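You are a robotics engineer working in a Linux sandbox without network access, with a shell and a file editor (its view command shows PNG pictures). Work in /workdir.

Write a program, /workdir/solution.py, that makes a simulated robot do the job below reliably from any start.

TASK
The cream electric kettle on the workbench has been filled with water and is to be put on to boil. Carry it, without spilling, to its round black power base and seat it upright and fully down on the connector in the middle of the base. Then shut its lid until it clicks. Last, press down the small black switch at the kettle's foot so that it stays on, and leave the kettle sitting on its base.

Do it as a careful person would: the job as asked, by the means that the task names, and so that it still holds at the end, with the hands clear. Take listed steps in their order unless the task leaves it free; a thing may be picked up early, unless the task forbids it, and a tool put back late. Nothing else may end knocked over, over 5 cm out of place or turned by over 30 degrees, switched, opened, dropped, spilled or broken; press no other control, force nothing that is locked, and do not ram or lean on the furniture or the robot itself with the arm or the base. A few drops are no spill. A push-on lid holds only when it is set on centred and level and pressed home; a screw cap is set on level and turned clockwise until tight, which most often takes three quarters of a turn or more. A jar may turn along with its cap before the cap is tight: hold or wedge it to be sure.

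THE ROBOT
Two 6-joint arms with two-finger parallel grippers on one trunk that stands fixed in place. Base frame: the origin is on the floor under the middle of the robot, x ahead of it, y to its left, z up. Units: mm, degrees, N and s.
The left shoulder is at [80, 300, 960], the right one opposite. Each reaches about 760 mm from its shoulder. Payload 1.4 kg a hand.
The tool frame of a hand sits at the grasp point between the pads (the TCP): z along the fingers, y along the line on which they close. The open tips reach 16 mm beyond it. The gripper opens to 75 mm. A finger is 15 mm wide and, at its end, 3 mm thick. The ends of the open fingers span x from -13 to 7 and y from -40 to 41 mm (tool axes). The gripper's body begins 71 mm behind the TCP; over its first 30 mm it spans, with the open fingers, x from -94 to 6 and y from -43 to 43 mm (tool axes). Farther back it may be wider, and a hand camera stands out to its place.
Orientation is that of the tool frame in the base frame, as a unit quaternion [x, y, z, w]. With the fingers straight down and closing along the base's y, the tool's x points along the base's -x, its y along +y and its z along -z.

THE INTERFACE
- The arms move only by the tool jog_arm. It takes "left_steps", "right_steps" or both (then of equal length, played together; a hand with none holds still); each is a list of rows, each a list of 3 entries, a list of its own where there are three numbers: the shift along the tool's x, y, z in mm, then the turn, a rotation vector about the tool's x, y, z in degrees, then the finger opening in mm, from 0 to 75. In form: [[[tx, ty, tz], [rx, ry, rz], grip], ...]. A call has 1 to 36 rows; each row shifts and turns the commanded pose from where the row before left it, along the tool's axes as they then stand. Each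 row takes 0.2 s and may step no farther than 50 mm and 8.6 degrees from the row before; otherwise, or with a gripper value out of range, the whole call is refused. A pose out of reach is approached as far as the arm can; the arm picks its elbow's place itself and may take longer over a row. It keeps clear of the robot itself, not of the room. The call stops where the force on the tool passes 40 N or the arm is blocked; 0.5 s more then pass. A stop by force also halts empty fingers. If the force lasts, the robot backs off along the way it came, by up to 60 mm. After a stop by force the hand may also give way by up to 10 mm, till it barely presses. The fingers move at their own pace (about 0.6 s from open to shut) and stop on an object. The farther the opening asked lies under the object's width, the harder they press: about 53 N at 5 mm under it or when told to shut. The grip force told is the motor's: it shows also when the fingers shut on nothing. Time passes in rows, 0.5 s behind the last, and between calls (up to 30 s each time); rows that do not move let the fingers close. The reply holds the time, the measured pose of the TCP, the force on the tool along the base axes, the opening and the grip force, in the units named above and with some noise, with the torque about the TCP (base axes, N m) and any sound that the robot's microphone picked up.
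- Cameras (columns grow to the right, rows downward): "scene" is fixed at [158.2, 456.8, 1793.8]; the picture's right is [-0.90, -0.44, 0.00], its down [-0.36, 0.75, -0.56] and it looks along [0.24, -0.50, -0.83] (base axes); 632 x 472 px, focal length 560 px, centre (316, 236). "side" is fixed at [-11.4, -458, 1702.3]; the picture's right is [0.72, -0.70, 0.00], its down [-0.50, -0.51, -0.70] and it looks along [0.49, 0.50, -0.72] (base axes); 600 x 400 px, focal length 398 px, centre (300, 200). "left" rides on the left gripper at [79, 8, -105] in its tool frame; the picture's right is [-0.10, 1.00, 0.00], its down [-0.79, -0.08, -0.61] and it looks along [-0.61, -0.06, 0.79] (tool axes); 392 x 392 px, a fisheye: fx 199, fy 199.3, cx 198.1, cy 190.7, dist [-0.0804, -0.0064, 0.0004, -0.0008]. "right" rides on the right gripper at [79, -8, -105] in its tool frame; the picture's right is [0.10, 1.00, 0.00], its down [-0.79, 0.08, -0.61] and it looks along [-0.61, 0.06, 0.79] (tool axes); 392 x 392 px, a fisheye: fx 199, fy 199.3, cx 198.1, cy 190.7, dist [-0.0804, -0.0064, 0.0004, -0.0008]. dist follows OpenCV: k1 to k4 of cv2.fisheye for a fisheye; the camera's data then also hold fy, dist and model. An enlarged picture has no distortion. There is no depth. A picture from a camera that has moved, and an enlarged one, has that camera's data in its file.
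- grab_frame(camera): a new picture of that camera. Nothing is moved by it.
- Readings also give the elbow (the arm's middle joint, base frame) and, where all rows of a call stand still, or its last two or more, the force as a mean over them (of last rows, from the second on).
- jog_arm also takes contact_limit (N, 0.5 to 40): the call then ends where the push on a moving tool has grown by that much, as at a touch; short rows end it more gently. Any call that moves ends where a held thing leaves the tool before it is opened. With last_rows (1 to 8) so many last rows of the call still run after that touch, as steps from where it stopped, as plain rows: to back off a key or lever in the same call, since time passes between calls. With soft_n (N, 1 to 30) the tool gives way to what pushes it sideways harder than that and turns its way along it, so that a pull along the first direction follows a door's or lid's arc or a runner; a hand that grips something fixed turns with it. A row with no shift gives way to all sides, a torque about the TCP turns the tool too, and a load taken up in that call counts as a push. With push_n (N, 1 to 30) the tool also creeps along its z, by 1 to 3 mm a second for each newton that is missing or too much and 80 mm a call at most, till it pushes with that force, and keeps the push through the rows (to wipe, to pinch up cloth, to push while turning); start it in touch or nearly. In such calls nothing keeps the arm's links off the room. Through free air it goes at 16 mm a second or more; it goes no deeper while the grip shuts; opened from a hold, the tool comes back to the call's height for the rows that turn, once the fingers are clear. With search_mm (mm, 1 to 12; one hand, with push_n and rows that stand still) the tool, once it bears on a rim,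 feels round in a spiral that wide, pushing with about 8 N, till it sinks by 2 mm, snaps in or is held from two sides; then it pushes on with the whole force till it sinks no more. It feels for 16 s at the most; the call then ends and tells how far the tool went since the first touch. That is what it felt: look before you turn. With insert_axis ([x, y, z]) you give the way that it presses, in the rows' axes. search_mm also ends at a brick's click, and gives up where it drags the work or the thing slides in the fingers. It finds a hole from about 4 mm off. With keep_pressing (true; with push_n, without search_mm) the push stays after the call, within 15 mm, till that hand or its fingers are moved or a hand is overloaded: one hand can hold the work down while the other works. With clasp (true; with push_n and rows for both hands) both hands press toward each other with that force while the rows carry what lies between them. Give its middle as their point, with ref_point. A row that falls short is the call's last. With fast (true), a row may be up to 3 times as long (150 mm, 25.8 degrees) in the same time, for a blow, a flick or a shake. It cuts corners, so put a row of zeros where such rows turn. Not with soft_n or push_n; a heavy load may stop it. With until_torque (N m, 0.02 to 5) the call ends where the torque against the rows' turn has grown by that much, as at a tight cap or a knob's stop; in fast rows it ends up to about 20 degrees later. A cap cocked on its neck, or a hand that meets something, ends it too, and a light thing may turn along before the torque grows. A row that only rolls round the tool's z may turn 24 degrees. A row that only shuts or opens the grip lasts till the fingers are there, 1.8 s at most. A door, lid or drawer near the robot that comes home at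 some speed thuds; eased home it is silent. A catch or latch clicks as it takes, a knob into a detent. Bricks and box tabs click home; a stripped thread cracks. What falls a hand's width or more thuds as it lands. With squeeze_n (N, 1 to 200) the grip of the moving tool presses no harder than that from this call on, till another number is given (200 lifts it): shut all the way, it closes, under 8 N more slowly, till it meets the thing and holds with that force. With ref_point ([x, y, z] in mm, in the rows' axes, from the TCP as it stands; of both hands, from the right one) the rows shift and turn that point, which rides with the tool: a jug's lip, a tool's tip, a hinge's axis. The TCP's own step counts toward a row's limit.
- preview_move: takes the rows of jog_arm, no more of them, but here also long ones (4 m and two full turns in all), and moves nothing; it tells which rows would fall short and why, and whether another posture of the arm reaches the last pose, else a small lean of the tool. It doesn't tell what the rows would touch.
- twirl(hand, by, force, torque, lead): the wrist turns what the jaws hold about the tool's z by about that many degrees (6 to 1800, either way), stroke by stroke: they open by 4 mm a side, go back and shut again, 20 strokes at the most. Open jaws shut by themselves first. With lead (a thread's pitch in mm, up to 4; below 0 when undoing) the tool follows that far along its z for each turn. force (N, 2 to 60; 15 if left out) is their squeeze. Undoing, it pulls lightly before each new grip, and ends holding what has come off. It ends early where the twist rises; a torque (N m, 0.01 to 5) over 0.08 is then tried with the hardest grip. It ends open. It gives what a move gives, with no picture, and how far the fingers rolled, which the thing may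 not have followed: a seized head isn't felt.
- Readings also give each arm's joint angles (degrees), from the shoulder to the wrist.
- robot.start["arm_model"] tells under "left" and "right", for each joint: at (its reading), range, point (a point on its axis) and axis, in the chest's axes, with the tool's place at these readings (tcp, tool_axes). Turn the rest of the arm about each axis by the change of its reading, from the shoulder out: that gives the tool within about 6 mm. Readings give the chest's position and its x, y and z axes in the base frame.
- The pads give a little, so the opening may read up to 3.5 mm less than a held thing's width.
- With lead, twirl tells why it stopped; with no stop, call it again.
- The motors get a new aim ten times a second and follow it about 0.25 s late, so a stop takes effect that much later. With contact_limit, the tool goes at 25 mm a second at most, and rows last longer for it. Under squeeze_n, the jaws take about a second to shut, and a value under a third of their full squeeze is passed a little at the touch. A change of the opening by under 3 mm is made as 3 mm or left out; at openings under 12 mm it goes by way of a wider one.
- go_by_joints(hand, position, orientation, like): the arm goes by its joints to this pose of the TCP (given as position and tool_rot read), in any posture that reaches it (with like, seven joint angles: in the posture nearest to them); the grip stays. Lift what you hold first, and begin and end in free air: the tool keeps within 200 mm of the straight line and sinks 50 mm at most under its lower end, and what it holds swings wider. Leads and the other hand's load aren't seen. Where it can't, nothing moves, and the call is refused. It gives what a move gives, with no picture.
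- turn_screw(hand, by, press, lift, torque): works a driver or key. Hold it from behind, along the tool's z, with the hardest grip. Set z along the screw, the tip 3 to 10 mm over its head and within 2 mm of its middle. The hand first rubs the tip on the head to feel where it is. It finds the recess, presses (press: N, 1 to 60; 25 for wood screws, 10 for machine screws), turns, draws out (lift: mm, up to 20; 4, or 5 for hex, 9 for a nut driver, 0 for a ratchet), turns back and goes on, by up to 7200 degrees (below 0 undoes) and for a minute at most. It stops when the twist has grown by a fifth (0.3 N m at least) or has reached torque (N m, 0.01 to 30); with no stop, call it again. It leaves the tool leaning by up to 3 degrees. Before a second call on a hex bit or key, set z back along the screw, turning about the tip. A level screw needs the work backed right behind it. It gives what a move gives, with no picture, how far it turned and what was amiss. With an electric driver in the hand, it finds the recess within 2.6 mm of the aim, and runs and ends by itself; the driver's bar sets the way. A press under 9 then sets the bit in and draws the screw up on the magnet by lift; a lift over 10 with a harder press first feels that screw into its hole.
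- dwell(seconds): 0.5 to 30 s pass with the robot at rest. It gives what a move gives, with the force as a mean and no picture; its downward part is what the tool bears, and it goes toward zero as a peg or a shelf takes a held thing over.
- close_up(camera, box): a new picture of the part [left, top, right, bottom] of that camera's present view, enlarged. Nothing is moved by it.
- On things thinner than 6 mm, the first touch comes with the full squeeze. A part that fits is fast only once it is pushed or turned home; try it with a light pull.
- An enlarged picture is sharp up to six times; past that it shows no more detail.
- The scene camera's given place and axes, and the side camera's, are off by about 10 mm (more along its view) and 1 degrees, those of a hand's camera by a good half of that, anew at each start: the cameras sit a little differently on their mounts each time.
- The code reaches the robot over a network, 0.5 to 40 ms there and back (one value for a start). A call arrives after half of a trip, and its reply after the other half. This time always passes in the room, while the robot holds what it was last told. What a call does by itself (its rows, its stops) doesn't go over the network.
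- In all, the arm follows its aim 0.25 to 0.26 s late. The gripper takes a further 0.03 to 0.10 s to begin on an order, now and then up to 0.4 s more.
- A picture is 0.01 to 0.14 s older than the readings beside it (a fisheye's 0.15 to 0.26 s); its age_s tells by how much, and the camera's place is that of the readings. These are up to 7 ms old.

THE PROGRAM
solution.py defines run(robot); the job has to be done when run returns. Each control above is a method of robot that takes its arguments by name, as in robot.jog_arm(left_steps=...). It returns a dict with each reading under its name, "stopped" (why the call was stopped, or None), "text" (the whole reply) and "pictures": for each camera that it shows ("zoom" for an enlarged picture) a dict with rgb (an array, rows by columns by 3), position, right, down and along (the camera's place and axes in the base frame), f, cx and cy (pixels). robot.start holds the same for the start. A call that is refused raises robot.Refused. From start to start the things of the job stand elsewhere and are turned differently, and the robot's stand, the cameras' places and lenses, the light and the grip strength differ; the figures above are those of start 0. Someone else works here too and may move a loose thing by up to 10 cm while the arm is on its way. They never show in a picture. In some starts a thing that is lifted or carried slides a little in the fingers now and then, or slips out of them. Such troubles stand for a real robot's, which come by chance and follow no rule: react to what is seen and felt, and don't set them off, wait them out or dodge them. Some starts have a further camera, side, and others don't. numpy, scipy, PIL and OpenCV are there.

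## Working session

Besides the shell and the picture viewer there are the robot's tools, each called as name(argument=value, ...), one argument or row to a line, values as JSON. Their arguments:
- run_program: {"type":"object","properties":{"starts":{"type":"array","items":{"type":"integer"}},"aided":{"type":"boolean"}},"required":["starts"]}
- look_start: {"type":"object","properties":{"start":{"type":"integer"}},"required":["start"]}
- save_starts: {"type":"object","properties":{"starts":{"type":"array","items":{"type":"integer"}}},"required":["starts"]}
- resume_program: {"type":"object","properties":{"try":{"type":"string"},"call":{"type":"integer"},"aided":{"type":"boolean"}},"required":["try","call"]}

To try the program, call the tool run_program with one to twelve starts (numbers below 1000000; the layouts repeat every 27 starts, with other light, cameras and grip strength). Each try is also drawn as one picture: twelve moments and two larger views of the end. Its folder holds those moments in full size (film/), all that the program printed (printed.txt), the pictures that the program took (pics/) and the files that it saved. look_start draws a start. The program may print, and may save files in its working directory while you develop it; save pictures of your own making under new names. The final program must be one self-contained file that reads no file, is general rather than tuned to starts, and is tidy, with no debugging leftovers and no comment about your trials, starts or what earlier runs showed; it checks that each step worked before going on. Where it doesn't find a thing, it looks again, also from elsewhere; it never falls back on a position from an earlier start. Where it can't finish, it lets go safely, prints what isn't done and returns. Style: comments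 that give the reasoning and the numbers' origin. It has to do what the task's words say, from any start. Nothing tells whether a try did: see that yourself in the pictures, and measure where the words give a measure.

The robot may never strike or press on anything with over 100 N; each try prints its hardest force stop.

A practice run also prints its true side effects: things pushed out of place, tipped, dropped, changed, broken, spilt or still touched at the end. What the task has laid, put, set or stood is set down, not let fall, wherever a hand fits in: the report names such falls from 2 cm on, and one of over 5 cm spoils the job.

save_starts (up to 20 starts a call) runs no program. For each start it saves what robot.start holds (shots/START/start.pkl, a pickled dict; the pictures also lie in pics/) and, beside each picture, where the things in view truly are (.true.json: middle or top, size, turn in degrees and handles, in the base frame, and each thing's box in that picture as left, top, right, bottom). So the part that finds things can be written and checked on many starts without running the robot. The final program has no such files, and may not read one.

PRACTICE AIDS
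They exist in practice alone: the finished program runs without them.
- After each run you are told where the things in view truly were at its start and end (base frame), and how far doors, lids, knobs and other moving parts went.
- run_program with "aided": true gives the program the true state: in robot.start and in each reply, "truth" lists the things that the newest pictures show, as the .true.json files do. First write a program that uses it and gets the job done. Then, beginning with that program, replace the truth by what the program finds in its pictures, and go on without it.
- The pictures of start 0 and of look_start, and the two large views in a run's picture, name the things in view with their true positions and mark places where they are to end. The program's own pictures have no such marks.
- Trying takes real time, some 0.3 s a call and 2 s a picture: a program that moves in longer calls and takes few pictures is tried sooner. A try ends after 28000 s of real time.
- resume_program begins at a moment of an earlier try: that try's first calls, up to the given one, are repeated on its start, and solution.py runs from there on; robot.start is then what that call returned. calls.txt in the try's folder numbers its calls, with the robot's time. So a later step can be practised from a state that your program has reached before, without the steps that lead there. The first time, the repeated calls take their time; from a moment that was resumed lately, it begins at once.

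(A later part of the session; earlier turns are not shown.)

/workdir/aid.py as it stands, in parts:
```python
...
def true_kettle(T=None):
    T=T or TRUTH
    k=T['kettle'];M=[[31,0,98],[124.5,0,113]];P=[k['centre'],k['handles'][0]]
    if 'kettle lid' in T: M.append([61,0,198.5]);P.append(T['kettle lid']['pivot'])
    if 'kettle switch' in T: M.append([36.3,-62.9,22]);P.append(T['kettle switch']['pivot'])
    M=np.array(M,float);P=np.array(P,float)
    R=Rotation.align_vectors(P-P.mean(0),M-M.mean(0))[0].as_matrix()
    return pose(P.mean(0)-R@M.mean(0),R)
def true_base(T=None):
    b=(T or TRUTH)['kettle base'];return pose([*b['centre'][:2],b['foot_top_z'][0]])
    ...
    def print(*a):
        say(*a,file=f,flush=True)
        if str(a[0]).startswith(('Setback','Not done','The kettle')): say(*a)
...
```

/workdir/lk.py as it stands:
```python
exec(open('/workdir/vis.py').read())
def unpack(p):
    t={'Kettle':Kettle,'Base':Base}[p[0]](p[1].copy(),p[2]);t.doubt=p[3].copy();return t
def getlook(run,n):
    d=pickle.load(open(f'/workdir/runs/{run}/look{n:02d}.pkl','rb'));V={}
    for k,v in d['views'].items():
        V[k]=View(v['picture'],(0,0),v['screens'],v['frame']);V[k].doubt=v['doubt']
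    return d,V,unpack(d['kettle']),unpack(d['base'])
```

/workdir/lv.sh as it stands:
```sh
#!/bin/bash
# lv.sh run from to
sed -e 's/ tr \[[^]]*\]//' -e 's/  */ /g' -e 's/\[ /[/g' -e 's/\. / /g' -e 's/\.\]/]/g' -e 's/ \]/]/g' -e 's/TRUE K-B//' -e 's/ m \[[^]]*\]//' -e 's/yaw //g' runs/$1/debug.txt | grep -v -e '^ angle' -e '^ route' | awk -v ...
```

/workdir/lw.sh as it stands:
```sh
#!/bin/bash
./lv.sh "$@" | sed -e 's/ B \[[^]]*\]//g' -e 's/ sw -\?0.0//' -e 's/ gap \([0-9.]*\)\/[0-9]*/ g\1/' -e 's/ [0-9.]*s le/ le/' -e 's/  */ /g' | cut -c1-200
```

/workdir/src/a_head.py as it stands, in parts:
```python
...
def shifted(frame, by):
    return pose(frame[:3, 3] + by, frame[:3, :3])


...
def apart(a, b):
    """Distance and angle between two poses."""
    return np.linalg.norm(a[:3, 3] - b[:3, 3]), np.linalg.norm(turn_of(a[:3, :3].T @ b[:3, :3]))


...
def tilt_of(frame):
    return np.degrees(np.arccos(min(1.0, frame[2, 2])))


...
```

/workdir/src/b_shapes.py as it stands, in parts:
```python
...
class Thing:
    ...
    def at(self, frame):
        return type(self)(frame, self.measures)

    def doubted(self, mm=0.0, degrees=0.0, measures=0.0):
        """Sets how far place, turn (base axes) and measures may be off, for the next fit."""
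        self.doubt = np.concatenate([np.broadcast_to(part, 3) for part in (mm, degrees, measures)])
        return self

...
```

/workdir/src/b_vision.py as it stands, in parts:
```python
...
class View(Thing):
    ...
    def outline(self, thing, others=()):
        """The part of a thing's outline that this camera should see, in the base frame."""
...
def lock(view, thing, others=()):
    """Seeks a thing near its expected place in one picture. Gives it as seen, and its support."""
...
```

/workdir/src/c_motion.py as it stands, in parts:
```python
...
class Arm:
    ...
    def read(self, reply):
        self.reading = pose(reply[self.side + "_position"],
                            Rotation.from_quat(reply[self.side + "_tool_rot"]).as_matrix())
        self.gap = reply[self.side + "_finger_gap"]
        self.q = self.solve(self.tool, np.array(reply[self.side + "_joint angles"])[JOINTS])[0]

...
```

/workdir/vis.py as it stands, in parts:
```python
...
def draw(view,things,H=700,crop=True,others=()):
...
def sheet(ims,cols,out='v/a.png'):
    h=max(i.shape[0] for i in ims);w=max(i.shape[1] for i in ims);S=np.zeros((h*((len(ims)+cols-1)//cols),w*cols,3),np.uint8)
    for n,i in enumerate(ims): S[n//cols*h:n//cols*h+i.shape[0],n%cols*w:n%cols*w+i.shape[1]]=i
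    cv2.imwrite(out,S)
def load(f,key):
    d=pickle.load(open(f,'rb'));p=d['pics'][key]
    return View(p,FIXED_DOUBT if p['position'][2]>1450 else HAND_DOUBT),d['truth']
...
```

```bash
cd /workdir && cp final_v1.py solution.py; python3 summ.py 029 | cut -c1-220; ./lw.sh 029_start2030 22 62 | cut -c1-230; echo; ./lw.sh 029_start2028 24 44 | cut -c1-200
```

```text
029_start2028  looks 34 searches 0 setb 0 seen xy<3.1 z 11.7..14.2 tilt<0.5 | true end [-3.7 -1.6 15.9] maxtilt 4 maxz 41 Bmoved 0 clicks -9,-9  OK
029_start2030  looks 44 searches 6 setb 1 seen xy<3.1 z 12.2..20.0 tilt<0.9 | true end [ 0.8 -2.3 16.2] maxtilt 40 maxz 52 Bmoved 0 clicks -15,-9  OK
22 43.0 r p [413 152 974] e [0.1 0.4 0] [-0.1 -0 -0.2] W 0 F 2.2 g52.2 | [-74.9 215 0.2] -177 ax [-0.1 0] lid 81.9
23 L6 le:.49 ri:.60 sc:.51 si:.53 K-B [-74.9 214.7 -0.4] -178 ax [-0.2 -0] r [2 -3 -3] [0.6 0.4 -0.9] | [-74.9 215 0.2] -177 ax [-0.1 0] lid 81.9
24 45.0 r p [414 152 975] e [0.3 0.1 0.8] [0.2 -0.2 0.1] W 0 F -1.7 g52.2 | [-74.9 215 0.2] -177 ax [-0.1 0] lid 81.9
25 46.3 r p [414 152 973] e [0.4 -0.5 -1.1] [-0.3 0.5 -0.1] W 0 F 1.2 g20.7 | [-74.9 215 0.2] -177 ax [-0.1 0] lid 81.9
26 L7 le:.53/- ri:.60/- sc:.50/.59 si:.55/.52 K-B [-73.9 214.9 -0.4] -178 ax [-0.2 -0] r [2 -3 -3] [0.6 0.4 -0.9] | [-74.9 215 0.2] -177 ax [-0.1 0] lid 81.9
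27 50.2 r p [417 152 978] e [2.7 0.6 6.1] [0.9 -1.8 -0.2] W 14 F -14.2 g20.7 | [-73.5 215.2 1.5] -177 ax [-0.7 -0] lid 81.9
28 52.3 r p [416 151 1009] e [1 -0 3] [0.7 -1.9 0.4] W 14 F -17.9 g20.7 | [-75.5 215 30.4] -177 ax [-0.2 0.3] lid 81.9
29 L8 le:.43/- ri:.60/- sc:.45/.56 si:.48/.51 K-B [-74.3 214.7 30.5] -177 ax [-0.4 0.2] r [0 -4 -10] [0.1 1.4 0.4] | [-75.5 215 30.4] -177 ax [-0.2 0.3] lid 81.9
30 55.8 r p [440 126 1004] e [1.4 -0.4 -2.5] [-0.3 0.3 -0.6] W 14 F -14.7 g20.7 | [-57.5 161.1 31.2] 168 ax [0 0.6] lid 81.9
31 L9 le:.42/- ri:.61/- sc:.51/.43 si:.49/.38 K-B [-56.9 161.1 30.3] 168 ax [0.2 0.1] r [-2 -4 -10] [-0.4 1.2 0.4] | [-57.5 161.1 31.2] 168 ax [0 0.6] lid 81.9
32 59.3 r p [473 92 1067] e [7.8 -1 60.7] [4.4 -13.3 -0.3] W 14 F -10.3 g22.6 | [-62 121.7 49.1] -153 ax [6.6 37.2] lid 2.9
33 L10 le:-/- ri:-/- sc:-/.49 si:-/.45 K-B [-7.1 113.6 117.8] 157 ax [-13.2 -4.3] r [-2 -4 -10] [-0.4 1.2 0.4] | [-62 121.7 49.1] -153 ax [6.6 37.2] lid 2.9
34 search [(0.6, [658.0, -416.0]), (0.6, [626.0, -360.0])]
35 L11 le:- ri:- sc:- si:- K-B [-67.4 14 146.5] 131 ax [10.1 16.5] r [-2 -4 -10] [-0.4 1.2 0.4] | [-62 121.7 49.1] -153 ax [6.6 37.2] lid 2.9
36 L12 le:- ri:- sc:- si:- K-B [-39.7 119.1 141.2] 142 ax [2.6 -22.3] r [-2 -4 -10] [-0.4 1.2 0.4] | [-62 121.7 49.1] -153 ax [6.6 37.2] lid 2.9
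37 Setback: the kettle was lost from view
38 L13 le:-/- ri:-/- sc:-/.48 si:-/.46 K-B [-7.3 113.6 117.8] 157 ax [-13.2 -4.3] r [-2 -4 -10] [-0.4 1.2 0.4] | [-62 121.7 49.1] -153 ax [6.6 37.2] lid 2.9
39 search [(0.6, [650.0, -400.0]), (0.6, [626.0, -360.0])]
40 L14 le:- ri:- sc:- si:- K-B [-68.7 15.7 146.7] 131 ax [10.1 16.5] r [-2 -4 -10] [-0.4 1.2 0.4] | [-62 121.7 49.1] -153 ax [6.6 37.2] lid 2.9
41 L15 le:- ri:- sc:- si:- K-B [-39.9 119 141.2] 142 ax [2.6 -22.3] r [-2 -4 -10] [-0.4 1.2 0.4] | [-62 121.7 49.1] -153 ax [6.6 37.2] lid 2.9
42 97.0 r p [468 93 1060] e [-4.8 1.3 95.9] [8.1 -19.6 0.5] W 14 F 0.9 g22.6 | [-58.9 123.1 51.5] -148 ax [0.6 39.9] lid 2.9
43 100.1 r p [468 95 1053] e [-4.9 2.7 89.2] [8.5 -16 0.8] W 0 F 8.5 g22.6 | [-58.2 123 51.8] -149 ax [0.4 39.9] lid 2.9
44 L16 le:-/- ri:-/- sc:-/.51 si:-/.45 K-B [8.8 129.3 137.7] 154 ax [-27.8 -12.4] r [-2 -4 -10] [-0.4 1.2 0.4] | [-58.2 123 51.8] -149 ax [0.4 39.9] lid 2.9
45 search []
46 L17 le:- ri:- sc:- si:- K-B [-66 164.6 129.4] 165 ax [-22.5 -27.3] r [-2 -4 -10] [-0.4 1.2 0.4] | [-58.2 123 51.8] -149 ax [0.4 39.9] lid 2.9
47 L18 le:- ri:- sc:- si:- K-B [-67.2 145.1 130.3] 150 ax [-27.8 -20.7] r [-2 -4 -10] [-0.4 1.2 0.4] | [-58.2 123 51.8] -149 ax [0.4 39.9] lid 2.9
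48 113.0 r p [466 96 1050] e [-6.8 4.5 85.7] [8.4 -14.3 0.9] W 0 F 7.6 g51.4 | [-55.4 122.7 52] -147 ax [0.6 39.8] lid 2.9
49 115.9 r p [437 46 1014] e [-10.3 5.5 -13.9] [-1.7 2.1 2.4] W 0 F -3.3 g51.4 | [-76.3 113.7 15.5] -159 ax [-2.9 11.4] lid 2.9
50 118.7 l p [332 281 1177] e [2.2 0.5 -2.8] [-0.1 0.4 0.2] W 0 F -4.6 g75.1 | [-76.3 113.7 15.5] -159 ax [-2.9 11.4] lid 2.9
51 130.7 r p [325 -287 1186] e [-4.6 -6.7 5.7] [-1.7 -1.5 -1.9] W 0 F -4.5 g51.4 | [-75.3 113.4 14.7] -150 ax [-8.2 7.6] lid 2.9
52 L19 le:-/- ri:-/.52 sc:-/- si:-/.40 K-B [7.9 128.7 137.7] 154 ax [-27.8 -12.4] l [-2 3 7] [-0.6 -0.7 -0.1] | [-75.3 113.4 14.7] -150 ax [-8.2 7.6] lid 2.9
53 search [(1.3, [538.0, 40.0]), (0.0, [738.0, -440.0])]
54 L20 le:- ri:- sc:- si:- K-B [-75.1 113 0] -16 ax [0 0] l [-2 3 7] [-0.6 -0.7 -0.1] | [-75.3 113.4 14.7] -150 ax [-8.2 7.6] lid 2.9
55 L21 le:- ri:- sc:- si:- K-B [-0.1 68.9 69.1] 132 ax [-25.9 19.4] l [-2 3 7] [-0.6 -0.7 -0.1] | [-75.3 113.4 14.7] -150 ax [-8.2 7.6] lid 2.9
56 L22 le:- ri:- sc:- si:- K-B [-37 62.4 91.2] 163 ax [-27.8 4.9] l [-2 3 7] [-0.6 -0.7 -0.1] | [-75.3 113.4 14.7] -150 ax [-8.2 7.6] lid 2.9
57 152.2 l p [291 202 1160] e [1 1.5 0.4] [-0.1 -0 0] W 0 F 0.9 g75.1 | [-75.3 113.4 14.7] -150 ax [-8.2 7.6] lid 2.9
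58 156.6 r p [293 -198 1161] e [3.1 2.5 0.8] [0.2 0.2 0.5] W 0 F 1.9 g51.4 | [-75.3 113.4 14.7] -150 ax [-8.2 7.6] lid 2.9
59 L23 le:-/- ri:-/.52 sc:-/.46 si:-/.40 K-B [7 128.6 137.7] 154 ax [-27.8 -12.4] l [-2 3 7] [-0.6 -0.7 -0.1] | [-75.3 113.4 14.7] -150 ax [-8.2 7.6] lid 2.9
60 search [(3.5, [530.0, 64.0]), (0.3, [578.0, 32.0])]
61 L24 le:.56 ri:.52 sc:.58 si:.53 K-B [-79.6 114.6 13] -150 ax [-8 7.3] l [-5 -5 9] [0.5 -1.1 -2.1] | [-75.3 113.4 14.7] -150 ax [-8.2 7.6] lid 2.9
62 PLAN takes [22.9 -1 -1 -1] puts [[29.0, -175.0], [-1.0, -175.0], [-1.0, -175.0], [17.0, 150.0]] -> 22.9 left A [614 -73 879] -175

24 46.4 l p [566 -12 968] e [0.1 0.7 -0.4] [-0.1 0.1 0.5] W 0 F 0.1 g20.6 | [-114 248.5 0.3] -98 ax [-0.3 -0.3] lid 81.7
25 L7 le:.59/.63 ri:.56/.64 sc:.57/.65 si:.59/.64 K-B [-114.7 248.7 -2.3] -97 ax [-0.1 -0.2] l [9 4 -10] [-0.1 1.8 0] | [-114 248.5 0.3] -98 ax [-0.3 -0.3] lid 81.7
26 50.3 l p [567 -11 973] e [-0 -0.4 5.3] [0.4 -0.8 -0.1] W 14 F -10.1 g20.6 | [-113.4 247.7 0.5] -98 ax [0 -0.3] lid 81.8
27 52.5 l p [568 -12 1000] e [1.3 -1.7 -3.2] [1.4 0.2 -0.9] W 14 F -17.7 g20.6 | [-113.4 245.9 27.4] -99 ax [1 -1.1] lid 81.8
28 L8 le:.56/.57 ri:.53/.65 sc:.57/.62 si:.57/.65 K-B [-114.3 246.7 25.4] -99 ax [1.1 -1.4] l [8 1 -17] [0.3 2.6 -0.1] | [-113.4 245.9 27.4] -99 ax [1 -1.1] lid 81.8
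29 56.2 l p [522 -2 1010] e [0.1 0.5 6.4] [-0.4 -0.8 0.4] W 14 F -14.5 g20.4 | [-122.8 246.8 32.5] -120 ax [3.7 0.2] lid 81.9
30 L9 le:.57/.61 ri:.49/.66 sc:.58/.58 si:.61/.64 K-B [-123.4 247.6 30.6] -120 ax [3.6 0.1] l [7 1 -18] [0.1 3.3 -1.7] | [-122.8 246.8 32.5] -120 ax [3.7 0.2] lid 81.9
31 60.0 l p [480 21 1011] e [0.7 0.6 3.3] [-0.4 -0.7 -0.1] W 14 F -14.3 g20.4 | [-121.5 244.4 35.5] -140 ax [0.9 2] lid 81.9
32 L10 le:.59/.55 ri:.47/.65 sc:.58/.62 si:.57/.64 K-B [-121.1 245.4 33.7] -140 ax [0.6 1.9] l [7 2 -18] [0.1 3.3 -3.6] | [-121.5 244.4 35.5] -140 ax [0.9 2] lid 81.9
33 63.4 l p [462 42 1007] e [1.2 0.5 -0.1] [-0.2 -0.1 0.8] W 14 F -13.0 g20.4 | [-119.8 244.4 35.5] -153 ax [0.9 1.5] lid 81.9
34 L11 le:.63/.49 ri:.45/.66 sc:.54/.61 si:.56/.66 K-B [-119.6 244.8 33.4] -153 ax [0.6 1.5] l [7 3 -14] [0.3 2.6 -4.8] | [-119.8 244.4 35.5] -153 ax [0.9 1.5] lid 81.9
35 67.1 l p [455 66 1011] e [0.5 0.5 3] [-0.3 -0.6 0.1] W 14 F -13.1 g20.4 | [-113.1 245.5 40.9] -165 ax [0 1.5] lid 81.9
36 L12 le:.59/.46 ri:.49/.65 sc:.52/.60 si:.56/.66 K-B [-113.1 245.9 38.3] -165 ax [-0.3 1.4] l [7 2 -11] [0.3 1.8 -4.8] | [-113.1 245.5 40.9] -165 ax [0 1.5] lid 81.9
37 72.1 l p [456 62 975] e [1.3 0.1 5.3] [-0.3 -1.4 0.2] W 14 F -7.9 g20.4 | [-110.4 252.9 3.7] -166 ax [-0.1 -2.9] lid 81.8
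38 73.2 l p [455 62 975] e [0.8 -0.4 4.9] [-0.3 -1.4 -0] W 14 F -6.7 g20.4 | [-109.4 252.9 3.9] -166 ax [-0.5 -2.9] lid 81.8
39 76.1 l p [455 63 971] e [0.6 0.6 1.1] [-0.6 0.2 0.5] W 0 F -1.0 g20.4 | [-110.7 252.2 2.8] -165 ax [0.1 -2.3] lid 81.8
40 77.5 l p [455 63 968] e [0.4 1.2 -1.2] [-0.2 0.7 0.5] W 0 F -1.6 g52.5 | [-111 253.6 -0] -164 ax [-0.1 -0.2] lid 81.8
41 80.0 l p [435 123 969] e [-1 0.3 -0.8] [-0.2 0.2 0.1] W 0 F -0.9 g52.5 | [-111 253.6 -0] -164 ax [-0.1 -0.2] lid 81.8
42 L13 le:.53/- ri:.52/.65 sc:.55/.64 si:.64/.65 K-B [-110.2 253.3 -2.2] -164 ax [-0.5 0] l [8 5 -4] [0.1 0.8 -5] | [-111 253.6 -0] -164 ax [-0.1 -0.2] lid 81.8
43 PLAN takes [20.8 -1 -1 6.6] puts [[6.0, -165.0], [-1.0, -175.0], [-1.0, -175.0], [18.0, 150.0]] -> 6.6 right 150
44 86.9 l p [351 170 1106] e [0.8 -0.4 -2.4] [0.1 0.6 -0.1] W 0 F -2.9 g52.5 | [-111 253.6 -0] -164 ax [-0.1 -0.2] lid 81.8
```

```bash
cd /workdir && cat aid.py | cut -c1-260; cat t11.py; ls runs/029_start2030 | head -20
```

```text
NOSIDE=False
np.set_printoptions(precision=1,suppress=True,linewidth=200)
import pickle,time
LOG=[];TRUTH={};VERB=[1];NLOOK=[0];NOW=[0]
def upd(r):
    for t in r.get('truth') or []:
        if 'centre' in t: TRUTH[t['name']]=t
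def true_kettle(T=None):
    T=T or TRUTH
    k=T['kettle'];M=[[31,0,98],[124.5,0,113]];P=[k['centre'],k['handles'][0]]
    if 'kettle lid' in T: M.append([61,0,198.5]);P.append(T['kettle lid']['pivot'])
    if 'kettle switch' in T: M.append([36.3,-62.9,22]);P.append(T['kettle switch']['pivot'])
    M=np.array(M,float);P=np.array(P,float)
    R=Rotation.align_vectors(P-P.mean(0),M-M.mean(0))[0].as_matrix()
    return pose(P.mean(0)-R@M.mean(0),R)
def true_base(T=None):
    b=(T or TRUTH)['kettle base'];return pose([*b['centre'][:2],b['foot_top_z'][0]])
def kstr(K,B): return f"{(K[:3,3]-B[:3,3]).round(1)} yaw {yaw_of(K):.0f} ax {np.degrees(K[:2,2])}"
def tstr():
    if 'kettle' not in TRUTH or 'kettle base' not in TRUTH: return ''
    return f"| TRUE K-B {kstr(true_kettle(),true_base())} B {true_base()[:3,3]} lid {TRUTH.get('kettle lid',{}).get('now')} sw {TRUTH.get('kettle switch',{}).get('now')}"
def DEBUG_TRACK(a,way,aim,want): a.dbg=dict(way=way,aim=aim,want=want,before=a.q)
def DEBUG(a,r):
    upd(r);NOW[0]=r['t']
    extra=[l for l in r['text'].splitlines() if not l.startswith(('t:','left_','right_','chest','right joints','left joints'))]
    if hasattr(a,'dbg'):
        trail=a.dbg['aim']-a.q-a.yielding(a.q,a.force,a.force_at)
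        w=a.chain(a.dbg['want'])[0]
        print(f"  . {r['t']} {a.side[0]} p {a.tool[:3,3].round()} e {a.reading[:3,3]-w[:3,3]} {turn_of(a.reading[:3,:3]@w[:3,:3].T)} W {a.force[2]:.0f} F {r[a.side+'_contact_force'][2]} tr {trail} gap {a.gap}/{r[a.side+'_finger_force']:.0f}",tstr(),*extra)
def DEBUG_SEARCH(w): print('  search',[(round(float(e),1),f.frame[:2,3].round().tolist()) for e,f in w])
def DEBUG_MOUNT(arm,view,f,s): print('  mount',arm.side,round(s,2),(inverse(f.frame)@view.frame)[:3,3])
def pack(b): return (type(b).__name__,b.frame.copy(),b.measures.copy(),b.doubt.copy())
def DEBUG_BEFORE(w,views,things):
    w.dbg=dict(views={getattr(c,'side',c):dict(picture=v.picture,frame=v.frame,doubt=v.doubt,screens=v.screens) for c,v in views.items()},kettle=pack(w.kettle),base=pack(w.base),things=[type(t).__name__ for t in things],truth=dict(TRUTH));w.t0=time.process_tim
def DEBUG_LOOK(w,views,things,pairs):
    NLOOK[0]+=1;w.dbg.update(after=dict(kettle=pack(w.kettle),base=pack(w.base),views={getattr(c,'side',c):v.frame for c,v in views.items()}))
    pickle.dump(w.dbg,open(f'look{NLOOK[0]:02d}.pkl','wb'))
    o=[w.kettle,w.base]
    s=' '.join(getattr(c,'side',c)[:2]+':'+'/'.join((f'{v.support(t,o)[0]:.2f}'[1:] if (v,t) in pairs else '-') for t in things) for c,v in views.items())
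    print(f"  L{NLOOK[0]} {time.process_time()-w.t0:.1f}s {s} K-B {kstr(w.kettle.frame,w.base.frame)} B {w.base.frame[:3,3].round()} m {w.kettle.measures}",*[f'{c.side[0]} {c.shift.round()} {turn_of(c.twist)}' for c in sorted(w.arms,key=lambda c:np.linalg.norm
def DEBUG_ANGLE(part,l): print('  angle',part,[(int(a),b) for a,b in sorted(l,key=lambda e:-e[1])[:4]])
def DEBUG_PLAN(takes,puts,ease,leg): print('PLAN takes',np.array(takes),'puts',np.array(puts).round().tolist(),'->',round(ease,1),leg.arm.side,'A' if leg.grasp[1,2]>0 else 'B',leg.end[:3,3].round(),round(yaw_of(leg.end)))
PRS={}
def DEBUG_PRESSES(local,*rest): PRS[id(local)]=rest
def DEBUG_PRESSER(arm,local): print('PRESSER',arm and arm.side,'room gap heading pitch',np.array(PRS.get(id(local),0)))
def DEBUG_ROUTE(arm,n,t): print('  route',arm.side,n,round(t,1))
def DEBUG_START(robot):
    global print
    if NOSIDE: robot.start['pictures'].pop('side',None)
    upd(robot.start);f=open('debug.txt','w');say=print
    def print(*a):
        say(*a,file=f,flush=True)
        if str(a[0]).startswith(('Setback','Not done','The kettle')): say(*a)
FAULTS={(546,32):('drop',125),(501,41):('drop',125),(557,29):('slip',70),(597,53):('slip',70),(574,98):('slip',12),(590,24):('base',[60,-70]),(572,81):('base',[-30,25]),(584,60):('kettle',[-70,60]),(504,143):('kettle',[25,25])}
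FAULTS_ON=False
def DEBUG_FAULT(job):
    if not FAULTS_ON: return
    if 'kettle' not in TRUTH: return
    c=TRUTH['kettle']['centre'];kind,arg=FAULTS.get((round(c[0]),round(c[1])),(None,None));done=[]
    print('FAULT',kind,arg)
    for arm in job.arms:
        def wrap(arm=arm,send=arm.send):
            def new(commands,still=1,**o):
                near=job.held is not None and arm.force.any() and kind in('drop','slip') and np.linalg.norm((job.kettle.frame-job.base.frame)[:2,3])<arg
                if near and not done and len(commands)>1:
                    done.append(1);print('FAULT NOW');arm.grip=42.0
                    if kind=='drop':
                        send([],3);send([backed(arm.command,b) for b in (15,30,45)]);arm.grip=0.0;return send([],3)
                    send(commands[:1],0);arm.grip=0.0
                send(commands,still,**o)
                if kind=='base' and not done and job.held is not None and arm.force.any() and job.lowest()>20:
                    done.append(1);print('FAULT NOW');job.base.frame=shifted(job.base.frame,[*arg,0])
                if kind=='kettle' and not done and arm.grip==LOOP_GAP and arm.tool[2,3]<1010:
                    done.append(1);print('FAULT NOW');job.kettle.frame=shifted(job.kettle.frame,[*arg,0])@upright([0,0,0],20)
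            return new
        arm.send=wrap()
exec(open('/workdir/lk.py').read())
ims=[]
for a in sys.argv[1:]:
    run,n=a.split(':');d,V,K,B=getlook(run,int(n))
    K2,B2=unpack(d['after']['kettle']),unpack(d['after']['base'])
    for k,v in V.items():
        s=lock(v,B,[K,B])[1];due=len(v.outline(B,[K,B]).part)
        v.frame=d['after']['views'][k]
        print(a,k,'due',due,'lock',round(s,2),'after',np.round(v.support(B2,[K2,B2]),2).tolist())
        ims.append(draw(v,[K2,B2],H=480))
sheet(ims,len(V))
calls.txt
debug.txt
film
film.png
look01.pkl
look02.pkl
look03.pkl
look04.pkl
look05.pkl
look06.pkl
look07.pkl
look08.pkl
look09.pkl
look10.pkl
look11.pkl
look12.pkl
look13.pkl
look14.pkl
look15.pkl
look16.pkl
```

```bash
cd /workdir && for d in runs/02[2-9]_start*; do if [ -f $d/debug.txt ]; then r=$(basename $d); ./lw.sh $r | awk -v r=$r '/ p \[/{ if ($0 ~ /lid 2\.9/ && prev ~ /lid 8[12]/ && $0 ~ /W 14/) print r, $0; prev=$0 }' | cut -c1-190; fi; done
```

```text
022_start11 29 52.0 l p [572 -53 1013] e [0.7 2.3 16.4] [0.4 -0.9 -0.1] W 14 F -12.8 g21.6 | [-54.2 260.8 22.6] -95 ax [8.5 0.3] lid 2.9
022_start13 37 62.2 r p [458 -45 1132] e [-11.8 39.7 135.1] [4.5 -33.8 2.9] W 14 F -0.9 g41.9 | [-16.6 111.9 17.6] 136 ax [-2.8 13.7] lid 2.9
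022_start21 43 71.1 l p [510 -184 1159] e [6.8 6 157] [-14.3 -27.9 0.6] W 14 F -1.5 g41.6 | [-24.8 -32.8 22.9] -154 ax [1.6 2.3] lid 2.9
022_start7 38 60.8 r p [577 -54 1053] e [5.9 49.8 52.6] [-0.2 -16.6 1.5] W 14 F -10.0 g41.5 | [-16.8 83.7 29.7] 127 ax [2.6 -9.4] lid 2.9
025_start7 38 66.5 r p [580 -51 1061] e [7.3 50 58.8] [0.1 -18.2 1.5] W 14 F -9.6 g41.8 | [-22.2 91.7 34] 127 ax [4.7 -12.4] lid 2.9
026_start12 59 116.0 l p [429 -112 1012] e [1.8 0.8 2.6] [0.8 -0.8 0] W 14 F -15.0 g21.8 | [-120.6 223.5 19.7] -129 ax [8.4 -5] lid 2.9
026_start31 27 51.4 l p [612 51 1026] e [1.5 3.3 15.1] [0.9 -0.9 -0.4] W 14 F -14.5 g21.4 | [-84.6 254.3 27.5] -92 ax [8.6 0.8] lid 2.9
029_start2030 32 59.3 r p [473 92 1067] e [7.8 -1 60.7] [4.4 -13.3 -0.3] W 14 F -10.3 g22.6 | [-62 121.7 49.1] -153 ax [6.6 37.2] lid 2.9
```

```bash
cd /workdir && cat lk.py | cut -c1-240; cat > t20.py <<'EOF'
exec(open('/workdir/lk.py').read())
ims=[]
for a in sys.argv[1:]:
    run,n=a.split(':');d,V,K,B=getlook(run,int(n))
    T=true_kettle(d['truth']);TB=true_base(d['truth'])
    K2=K.at(shifted(T,B.frame[:3,3]-TB[:3,3]));K2.measures[1]=3
    for k,v in V.items():
        K2.doubted(15,6)
        print(a,k,'due',len(v.outline(K2,[K2,B]).part),'lock',round(lock(v,K2,[K2,B])[1],2))
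        ims.append(draw(v,[K2,B],H=400))
sheet(ims,len(V))
EOF
python3 t20.py 029_start2030:10 029_start2030:11
```

```text
exec(open('/workdir/vis.py').read())
def unpack(p):
    t={'Kettle':Kettle,'Base':Base}[p[0]](p[1].copy(),p[2]);t.doubt=p[3].copy();return t
def getlook(run,n):
    d=pickle.load(open(f'/workdir/runs/{run}/look{n:02d}.pkl','rb'));V={}
    for k,v in d['views'].items():
        V[k]=View(v['picture'],(0,0),v['screens'],v['frame']);V[k].doubt=v['doubt']
    return d,V,unpack(d['kettle']),unpack(d['base'])
029_start2030:10 left due 175 lock 0.57
029_start2030:10 right due 51 lock 0.62
029_start2030:10 scene due 95 lock 0.51
029_start2030:10 side due 99 lock 0.49
029_start2030:11 left due 175 lock 0.57
029_start2030:11 right due 51 lock 0.56
029_start2030:11 scene due 95 lock 0.51
029_start2030:11 side due 99 lock 0.49
```

```bash
cd /workdir && cat vis.py | cut -c1-200 | head -40
```

```text
import pickle,sys,time,glob
for f in ('a_head','b_shapes','b_vision'): exec(open(f'/workdir/src/{f}.py').read())
exec(open('/workdir/aid.py').read())
def draw(view,things,H=700,crop=True,others=()):
    im=(255*(view.picture['rgb'][:,:,::-1]/255.)**0.7).astype(np.uint8)
    outs=[view.outline(t,others or things) for t in things];outs=[o for o in outs if len(o.points)]
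    x0,y0,x1,y1=0,0,im.shape[1],im.shape[0]
    if crop and outs:
        P=np.concatenate([view.pixels(o.points)[0] for o in outs]);c=(P.min(0)+P.max(0))/2;h=(P.max(0)-P.min(0)).max()*0.6+5
        x0,y0=c-h;x1,y1=c+h
    s=H/(y1-y0);im=cv2.warpAffine(im,np.array([[s,0,-s*x0],[0,s,-s*y0]]),(int((x1-x0)*s+.5),H),flags=cv2.INTER_CUBIC)
    for o in outs:
        off,st,px=view.edges(o,4.0);ok=(np.abs(off)<1.2+px/2)&(st>0.25)
        for p,g in zip((view.pixels(o.points)[0]-[x0,y0])*s,ok): cv2.circle(im,(int(p[0]*16),int(p[1]*16)),int(16*max(1.2,H/400)),(0,255,0) if g else (0,0,255),-1,cv2.LINE_AA,4)
    return im
def sheet(ims,cols,out='v/a.png'):
    h=max(i.shape[0] for i in ims);w=max(i.shape[1] for i in ims);S=np.zeros((h*((len(ims)+cols-1)//cols),w*cols,3),np.uint8)
    for n,i in enumerate(ims): S[n//cols*h:n//cols*h+i.shape[0],n%cols*w:n%cols*w+i.shape[1]]=i
    cv2.imwrite(out,S)
def load(f,key):
    d=pickle.load(open(f,'rb'));p=d['pics'][key]
    return View(p,FIXED_DOUBT if p['position'][2]>1450 else HAND_DOUBT),d['truth']
def mount(side):
    s=1 if side=='left' else -1
    A=np.array([[-0.10*s,1,0],[-0.79,-0.08*s,-0.61],[-0.61,-0.06*s,0.79]]).T
    return pose([79,8*s,-105],Rotation.from_matrix(A).as_matrix())
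def own(v,side,gap=75):
    b=hand_balls(gap);v.screens=(apply(inverse(mount(side)),b[:,:3]),b[:,3]+3);return v
```

View /workdir/v/a.png

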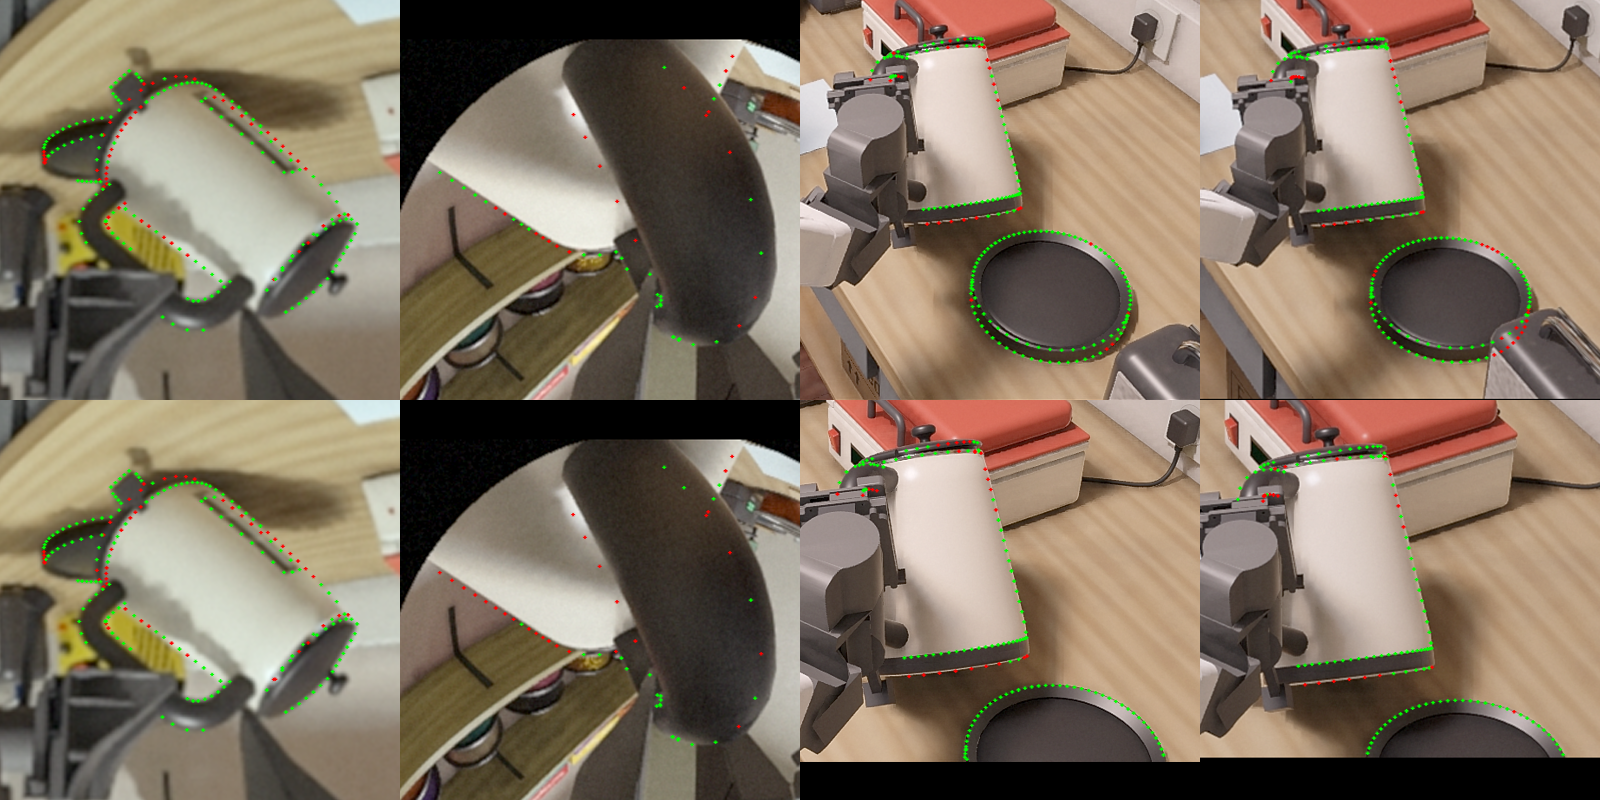

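```bash
cd /workdir && ls runs/029_start2030/pics | sed -n 100,116p | tr '\n' ' '; echo; ls runs/029_start2030/pics | wc -l; cat > t21.py <<'EOF'
exec(open('/workdir/lk.py').read())
import os
for f in sorted(glob.glob('runs/0[12]*/look*.pkl')):
    try:
        d=pickle.load(open(f,'rb'));T=true_kettle(d['truth']);TB=true_base(d['truth'])
    except Exception as e: continue
    if 'Kettle' not in d['things']: continue
    E=shifted(d['kettle'][1],TB[:3,3]-d['base'][1][:3,3])
    if tilt_of(T)>6 and len(d['things'])==2 and (apart(E,T)[0]>20 or apart(E,T)[1]>10):
        print(f[5:],round(tilt_of(T)),np.round(apart(E,T)),list(d['views']))
EOF
python3 t21.py
```

```text
072_zoom.png 073_left.json 073_left.png 074_right.json 074_right.png 075_scene.json 075_scene.png 076_side.json 076_side.png 077_left.json 077_left.png 079_right.json 079_right.png 080_zoom.json 080_zoom.png 081_zoom.json 081_zoom.png 
420
016_start1/look08.pkl 14 [29. 23.] ['left', 'right', 'scene', 'side']
016_start1/look09.pkl 14 [40. 27.] ['left', 'right', 'scene', 'side']
016_start1/look10.pkl 12 [34. 19.] ['left', 'right', 'scene', 'side']
016_start1/look11.pkl 12 [46. 24.] ['left', 'right', 'scene', 'side']
016_start1/look16.pkl 17 [171.  71.] ['left', 'right', 'scene', 'side']
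016_start1/look17.pkl 17 [171.  71.] ['left', 'right', 'scene', 'side']
016_start1/look18.pkl 17 [171.  71.] ['left', 'right', 'scene', 'side']
016_start1/look19.pkl 17 [171.  71.] ['left', 'right', 'scene', 'side']
018_start1/look09.pkl 13 [30. 26.] ['left', 'right', 'scene']
019_start1/look28.pkl 14 [182.  29.] ['left', 'right', 'scene']
020_start19/look11.pkl 15 [43. 31.] ['left', 'right', 'scene']
022_start11/look08.pkl 9 [28. 12.] ['left', 'right', 'scene']
022_start13/look12.pkl 14 [226.  40.] ['left', 'right', 'scene']
022_start13/look16.pkl 14 [226.  40.] ['left', 'right', 'scene']
022_start17/look14.pkl 21 [29. 33.] ['left', 'right', 'scene']
022_start17/look20.pkl 17 [26.  8.] ['left', 'right', 'scene']
022_start7/look12.pkl 17 [280.  40.] ['left', 'right', 'scene']
025_start12/look100.pkl 41 [53. 41.] ['left', 'right', 'scene', 'side']
025_start12/look103.pkl 41 [53. 41.] ['left', 'right', 'scene', 'side']
025_start12/look16.pkl 41 [52. 41.] ['left', 'right', 'scene', 'side']
025_start12/look19.pkl 41 [51. 41.] ['left', 'right', 'scene', 'side']
025_start12/look22.pkl 41 [52. 41.] ['left', 'right', 'scene', 'side']
025_start12/look25.pkl 41 [52. 41.] ['left', 'right', 'scene', 'side']
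025_start12/look28.pkl 41 [52. 41.] ['left', 'right', 'scene', 'side']
025_start12/look31.pkl 41 [52. 41.] ['left', 'right', 'scene', 'side']
025_start12/look34.pkl 41 [52. 41.] ['left', 'right', 'scene', 'side']
025_start12/look37.pkl 41 [52. 41.] ['left', 'right', 'scene', 'side']
025_start12/look40.pkl 41 [52. 41.] ['left', 'right', 'scene', 'side']
025_start12/look43.pkl 41 [52. 41.] ['left', 'right', 'scene', 'side']
025_start12/look46.pkl 41 [53. 41.] ['left', 'right', 'scene', 'side']
025_start12/look49.pkl 41 [53. 41.] ['left', 'right', 'scene', 'side']
025_start12/look52.pkl 41 [53. 41.] ['left', 'right', 'scene', 'side']
025_start12/look55.pkl 41 [53. 41.] ['left', 'right', 'scene', 'side']
025_start12/look58.pkl 41 [53. 41.] ['left', 'right', 'scene', 'side']
025_start12/look61.pkl 41 [53. 41.] ['left', 'right', 'scene', 'side']
025_start12/look64.pkl 41 [52. 41.] ['left', 'right', 'scene', 'side']
025_start12/look67.pkl 41 [52. 41.] ['left', 'right', 'scene', 'side']
025_start12/look70.pkl 41 [52. 41.] ['left', 'right', 'scene', 'side']
025_start12/look73.pkl 41 [52. 41.] ['left', 'right', 'scene', 'side']
025_start12/look76.pkl 41 [52. 41.] ['left', 'right', 'scene', 'side']
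025_start12/look79.pkl 41 [52. 41.] ['left', 'right', 'scene', 'side']
025_start12/look82.pkl 41 [52. 41.] ['left', 'right', 'scene', 'side']
025_start12/look85.pkl 41 [53. 41.] ['left', 'right', 'scene', 'side']
025_start12/look88.pkl 41 [53. 41.] ['left', 'right', 'scene', 'side']
025_start12/look91.pkl 41 [53. 41.] ['left', 'right', 'scene', 'side']
025_start12/look94.pkl 41 [53. 41.] ['left', 'right', 'scene', 'side']
025_start12/look97.pkl 41 [53. 41.] ['left', 'right', 'scene', 'side']
025_start24/look10.pkl 15 [40. 28.] ['left', 'right', 'scene', 'side']
025_start24/look22.pkl 14 [40. 27.] ['left', 'right', 'scene', 'side']
025_start24/look37.pkl 8 [24. 17.] ['left', 'right', 'scene', 'side']
025_start7/look12.pkl 18 [271.  45.] ['left', 'right', 'scene', 'side']
025_start7/look15.pkl 18 [271.  45.] ['left', 'right', 'scene', 'side']
025_start7/look18.pkl 18 [271.  45.] ['left', 'right', 'scene', 'side']
026_start12/look20.pkl 10 [20. 16.] ['left', 'right', 'scene', 'side']
026_start12/look32.pkl 16 [17. 21.] ['left', 'right', 'scene', 'side']
026_start31/look08.pkl 9 [23. 12.] ['left', 'right', 'scene', 'side']
029_start2030/look10.pkl 41 [88. 78.] ['left', 'right', 'scene', 'side']
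029_start2030/look13.pkl 41 [88. 78.] ['left', 'right', 'scene', 'side']
029_start2030/look16.pkl 44 [109.  95.] ['left', 'right', 'scene', 'side']
029_start2030/look19.pkl 11 [150.  62.] ['left', 'right', 'scene', 'side']
029_start2030/look23.pkl 11 [149.  62.] ['left', 'right', 'scene', 'side']
```

```bash
cd /workdir && cat > t22.py <<'EOF'
exec(open('/workdir/lk.py').read())
import json,os
cases='016_start1:8 016_start1:9 016_start1:11 016_start1:16 018_start1:9 019_start1:28 020_start19:11 022_start11:8 022_start13:12 022_start13:16 022_start17:14 022_start17:20 022_start7:12 025_start12:16 025_start12:19 025_start12:22 025_start12:25 025_start24:10 025_start24:22 025_start24:37 025_start7:12 025_start7:15 025_start7:18 026_start12:20 026_start12:32 026_start31:8 029_start2030:10 029_start2030:16 029_start2030:19 029_start2030:23'.split()
out={}
for c in cases:
    run,n=c.split(':');d=pickle.load(open(f'runs/{run}/look{int(n):02d}.pkl','rb'))
    names=sorted(os.listdir(f'runs/{run}/pics'),key=lambda s:int(s.split('_')[0]));names=[x for x in names if x.endswith('png')]
    rgb=d['views']['left']['picture']['rgb'];idx=None
    for i,x in enumerate(names):
        if 'left' in x and np.array_equal(cv2.imread(f'runs/{run}/pics/{x}')[:,:,::-1],rgb): idx=i;break
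    got=[]
    if idx is not None:
        for x in names[idx+1:idx+9]:
            cam=x.split('_')[1][:-4]
            if cam in('scene','side') and cam in d['views']:
                j=json.load(open(f'runs/{run}/pics/{x[:-4]}.json'))
                p={k:j[k] for k in('position','right','down','along','f','cx','cy')};p['rgb']=cv2.imread(f'runs/{run}/pics/{x}')[:,:,::-1].copy()
                d['views'][cam]=dict(d['views'][cam],picture=p,zoom=d['views'][cam]['picture']);got.append(cam)
    print(c,idx,got)
    out[c]=d
pickle.dump(out,open('/tmp/tilted.pkl','wb'))
EOF
cat runs/029_start2030/pics/075_scene.json | head -c 600; echo; python3 t22.py
```

```text
{"position": [192.2, -602.5, 1638.8], "right": [0.9393, -0.343, 0.0], "down": [-0.226, -0.6189, -0.7523], "along": [0.2581, 0.7066, -0.6589], "f": 440.4, "cx": 316.0, "cy": 236.0, "age_s": 0.097}
016_start1:8 38 []
016_start1:9 42 []
016_start1:11 50 []
016_start1:16 74 []
018_start1:9 33 ['scene']
019_start1:28 111 ['scene']
020_start19:11 39 ['scene']
022_start11:8 30 []
022_start13:12 42 ['scene']
022_start13:16 57 ['scene']
022_start17:14 48 ['scene']
022_start17:20 69 []
022_start7:12 42 ['scene']
025_start12:16 74 ['scene', 'side']
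025_start12:19 90 ['scene', 'side']
025_start12:22 106 ['scene', 'side']
025_start12:25 122 ['scene', 'side']
025_start24:10 46 ['scene', 'side']
025_start24:22 98 ['scene', 'side']
025_start24:37 162 []
025_start7:12 54 ['scene', 'side']
025_start7:15 70 ['scene', 'side']
025_start7:18 86 ['scene', 'side']
026_start12:20 86 []
026_start12:32 134 []
026_start31:8 38 []
029_start2030:10 46 ['scene', 'side']
029_start2030:16 78 ['scene', 'side']
029_start2030:19 94 ['scene', 'side']
029_start2030:23 114 ['scene', 'side']
```

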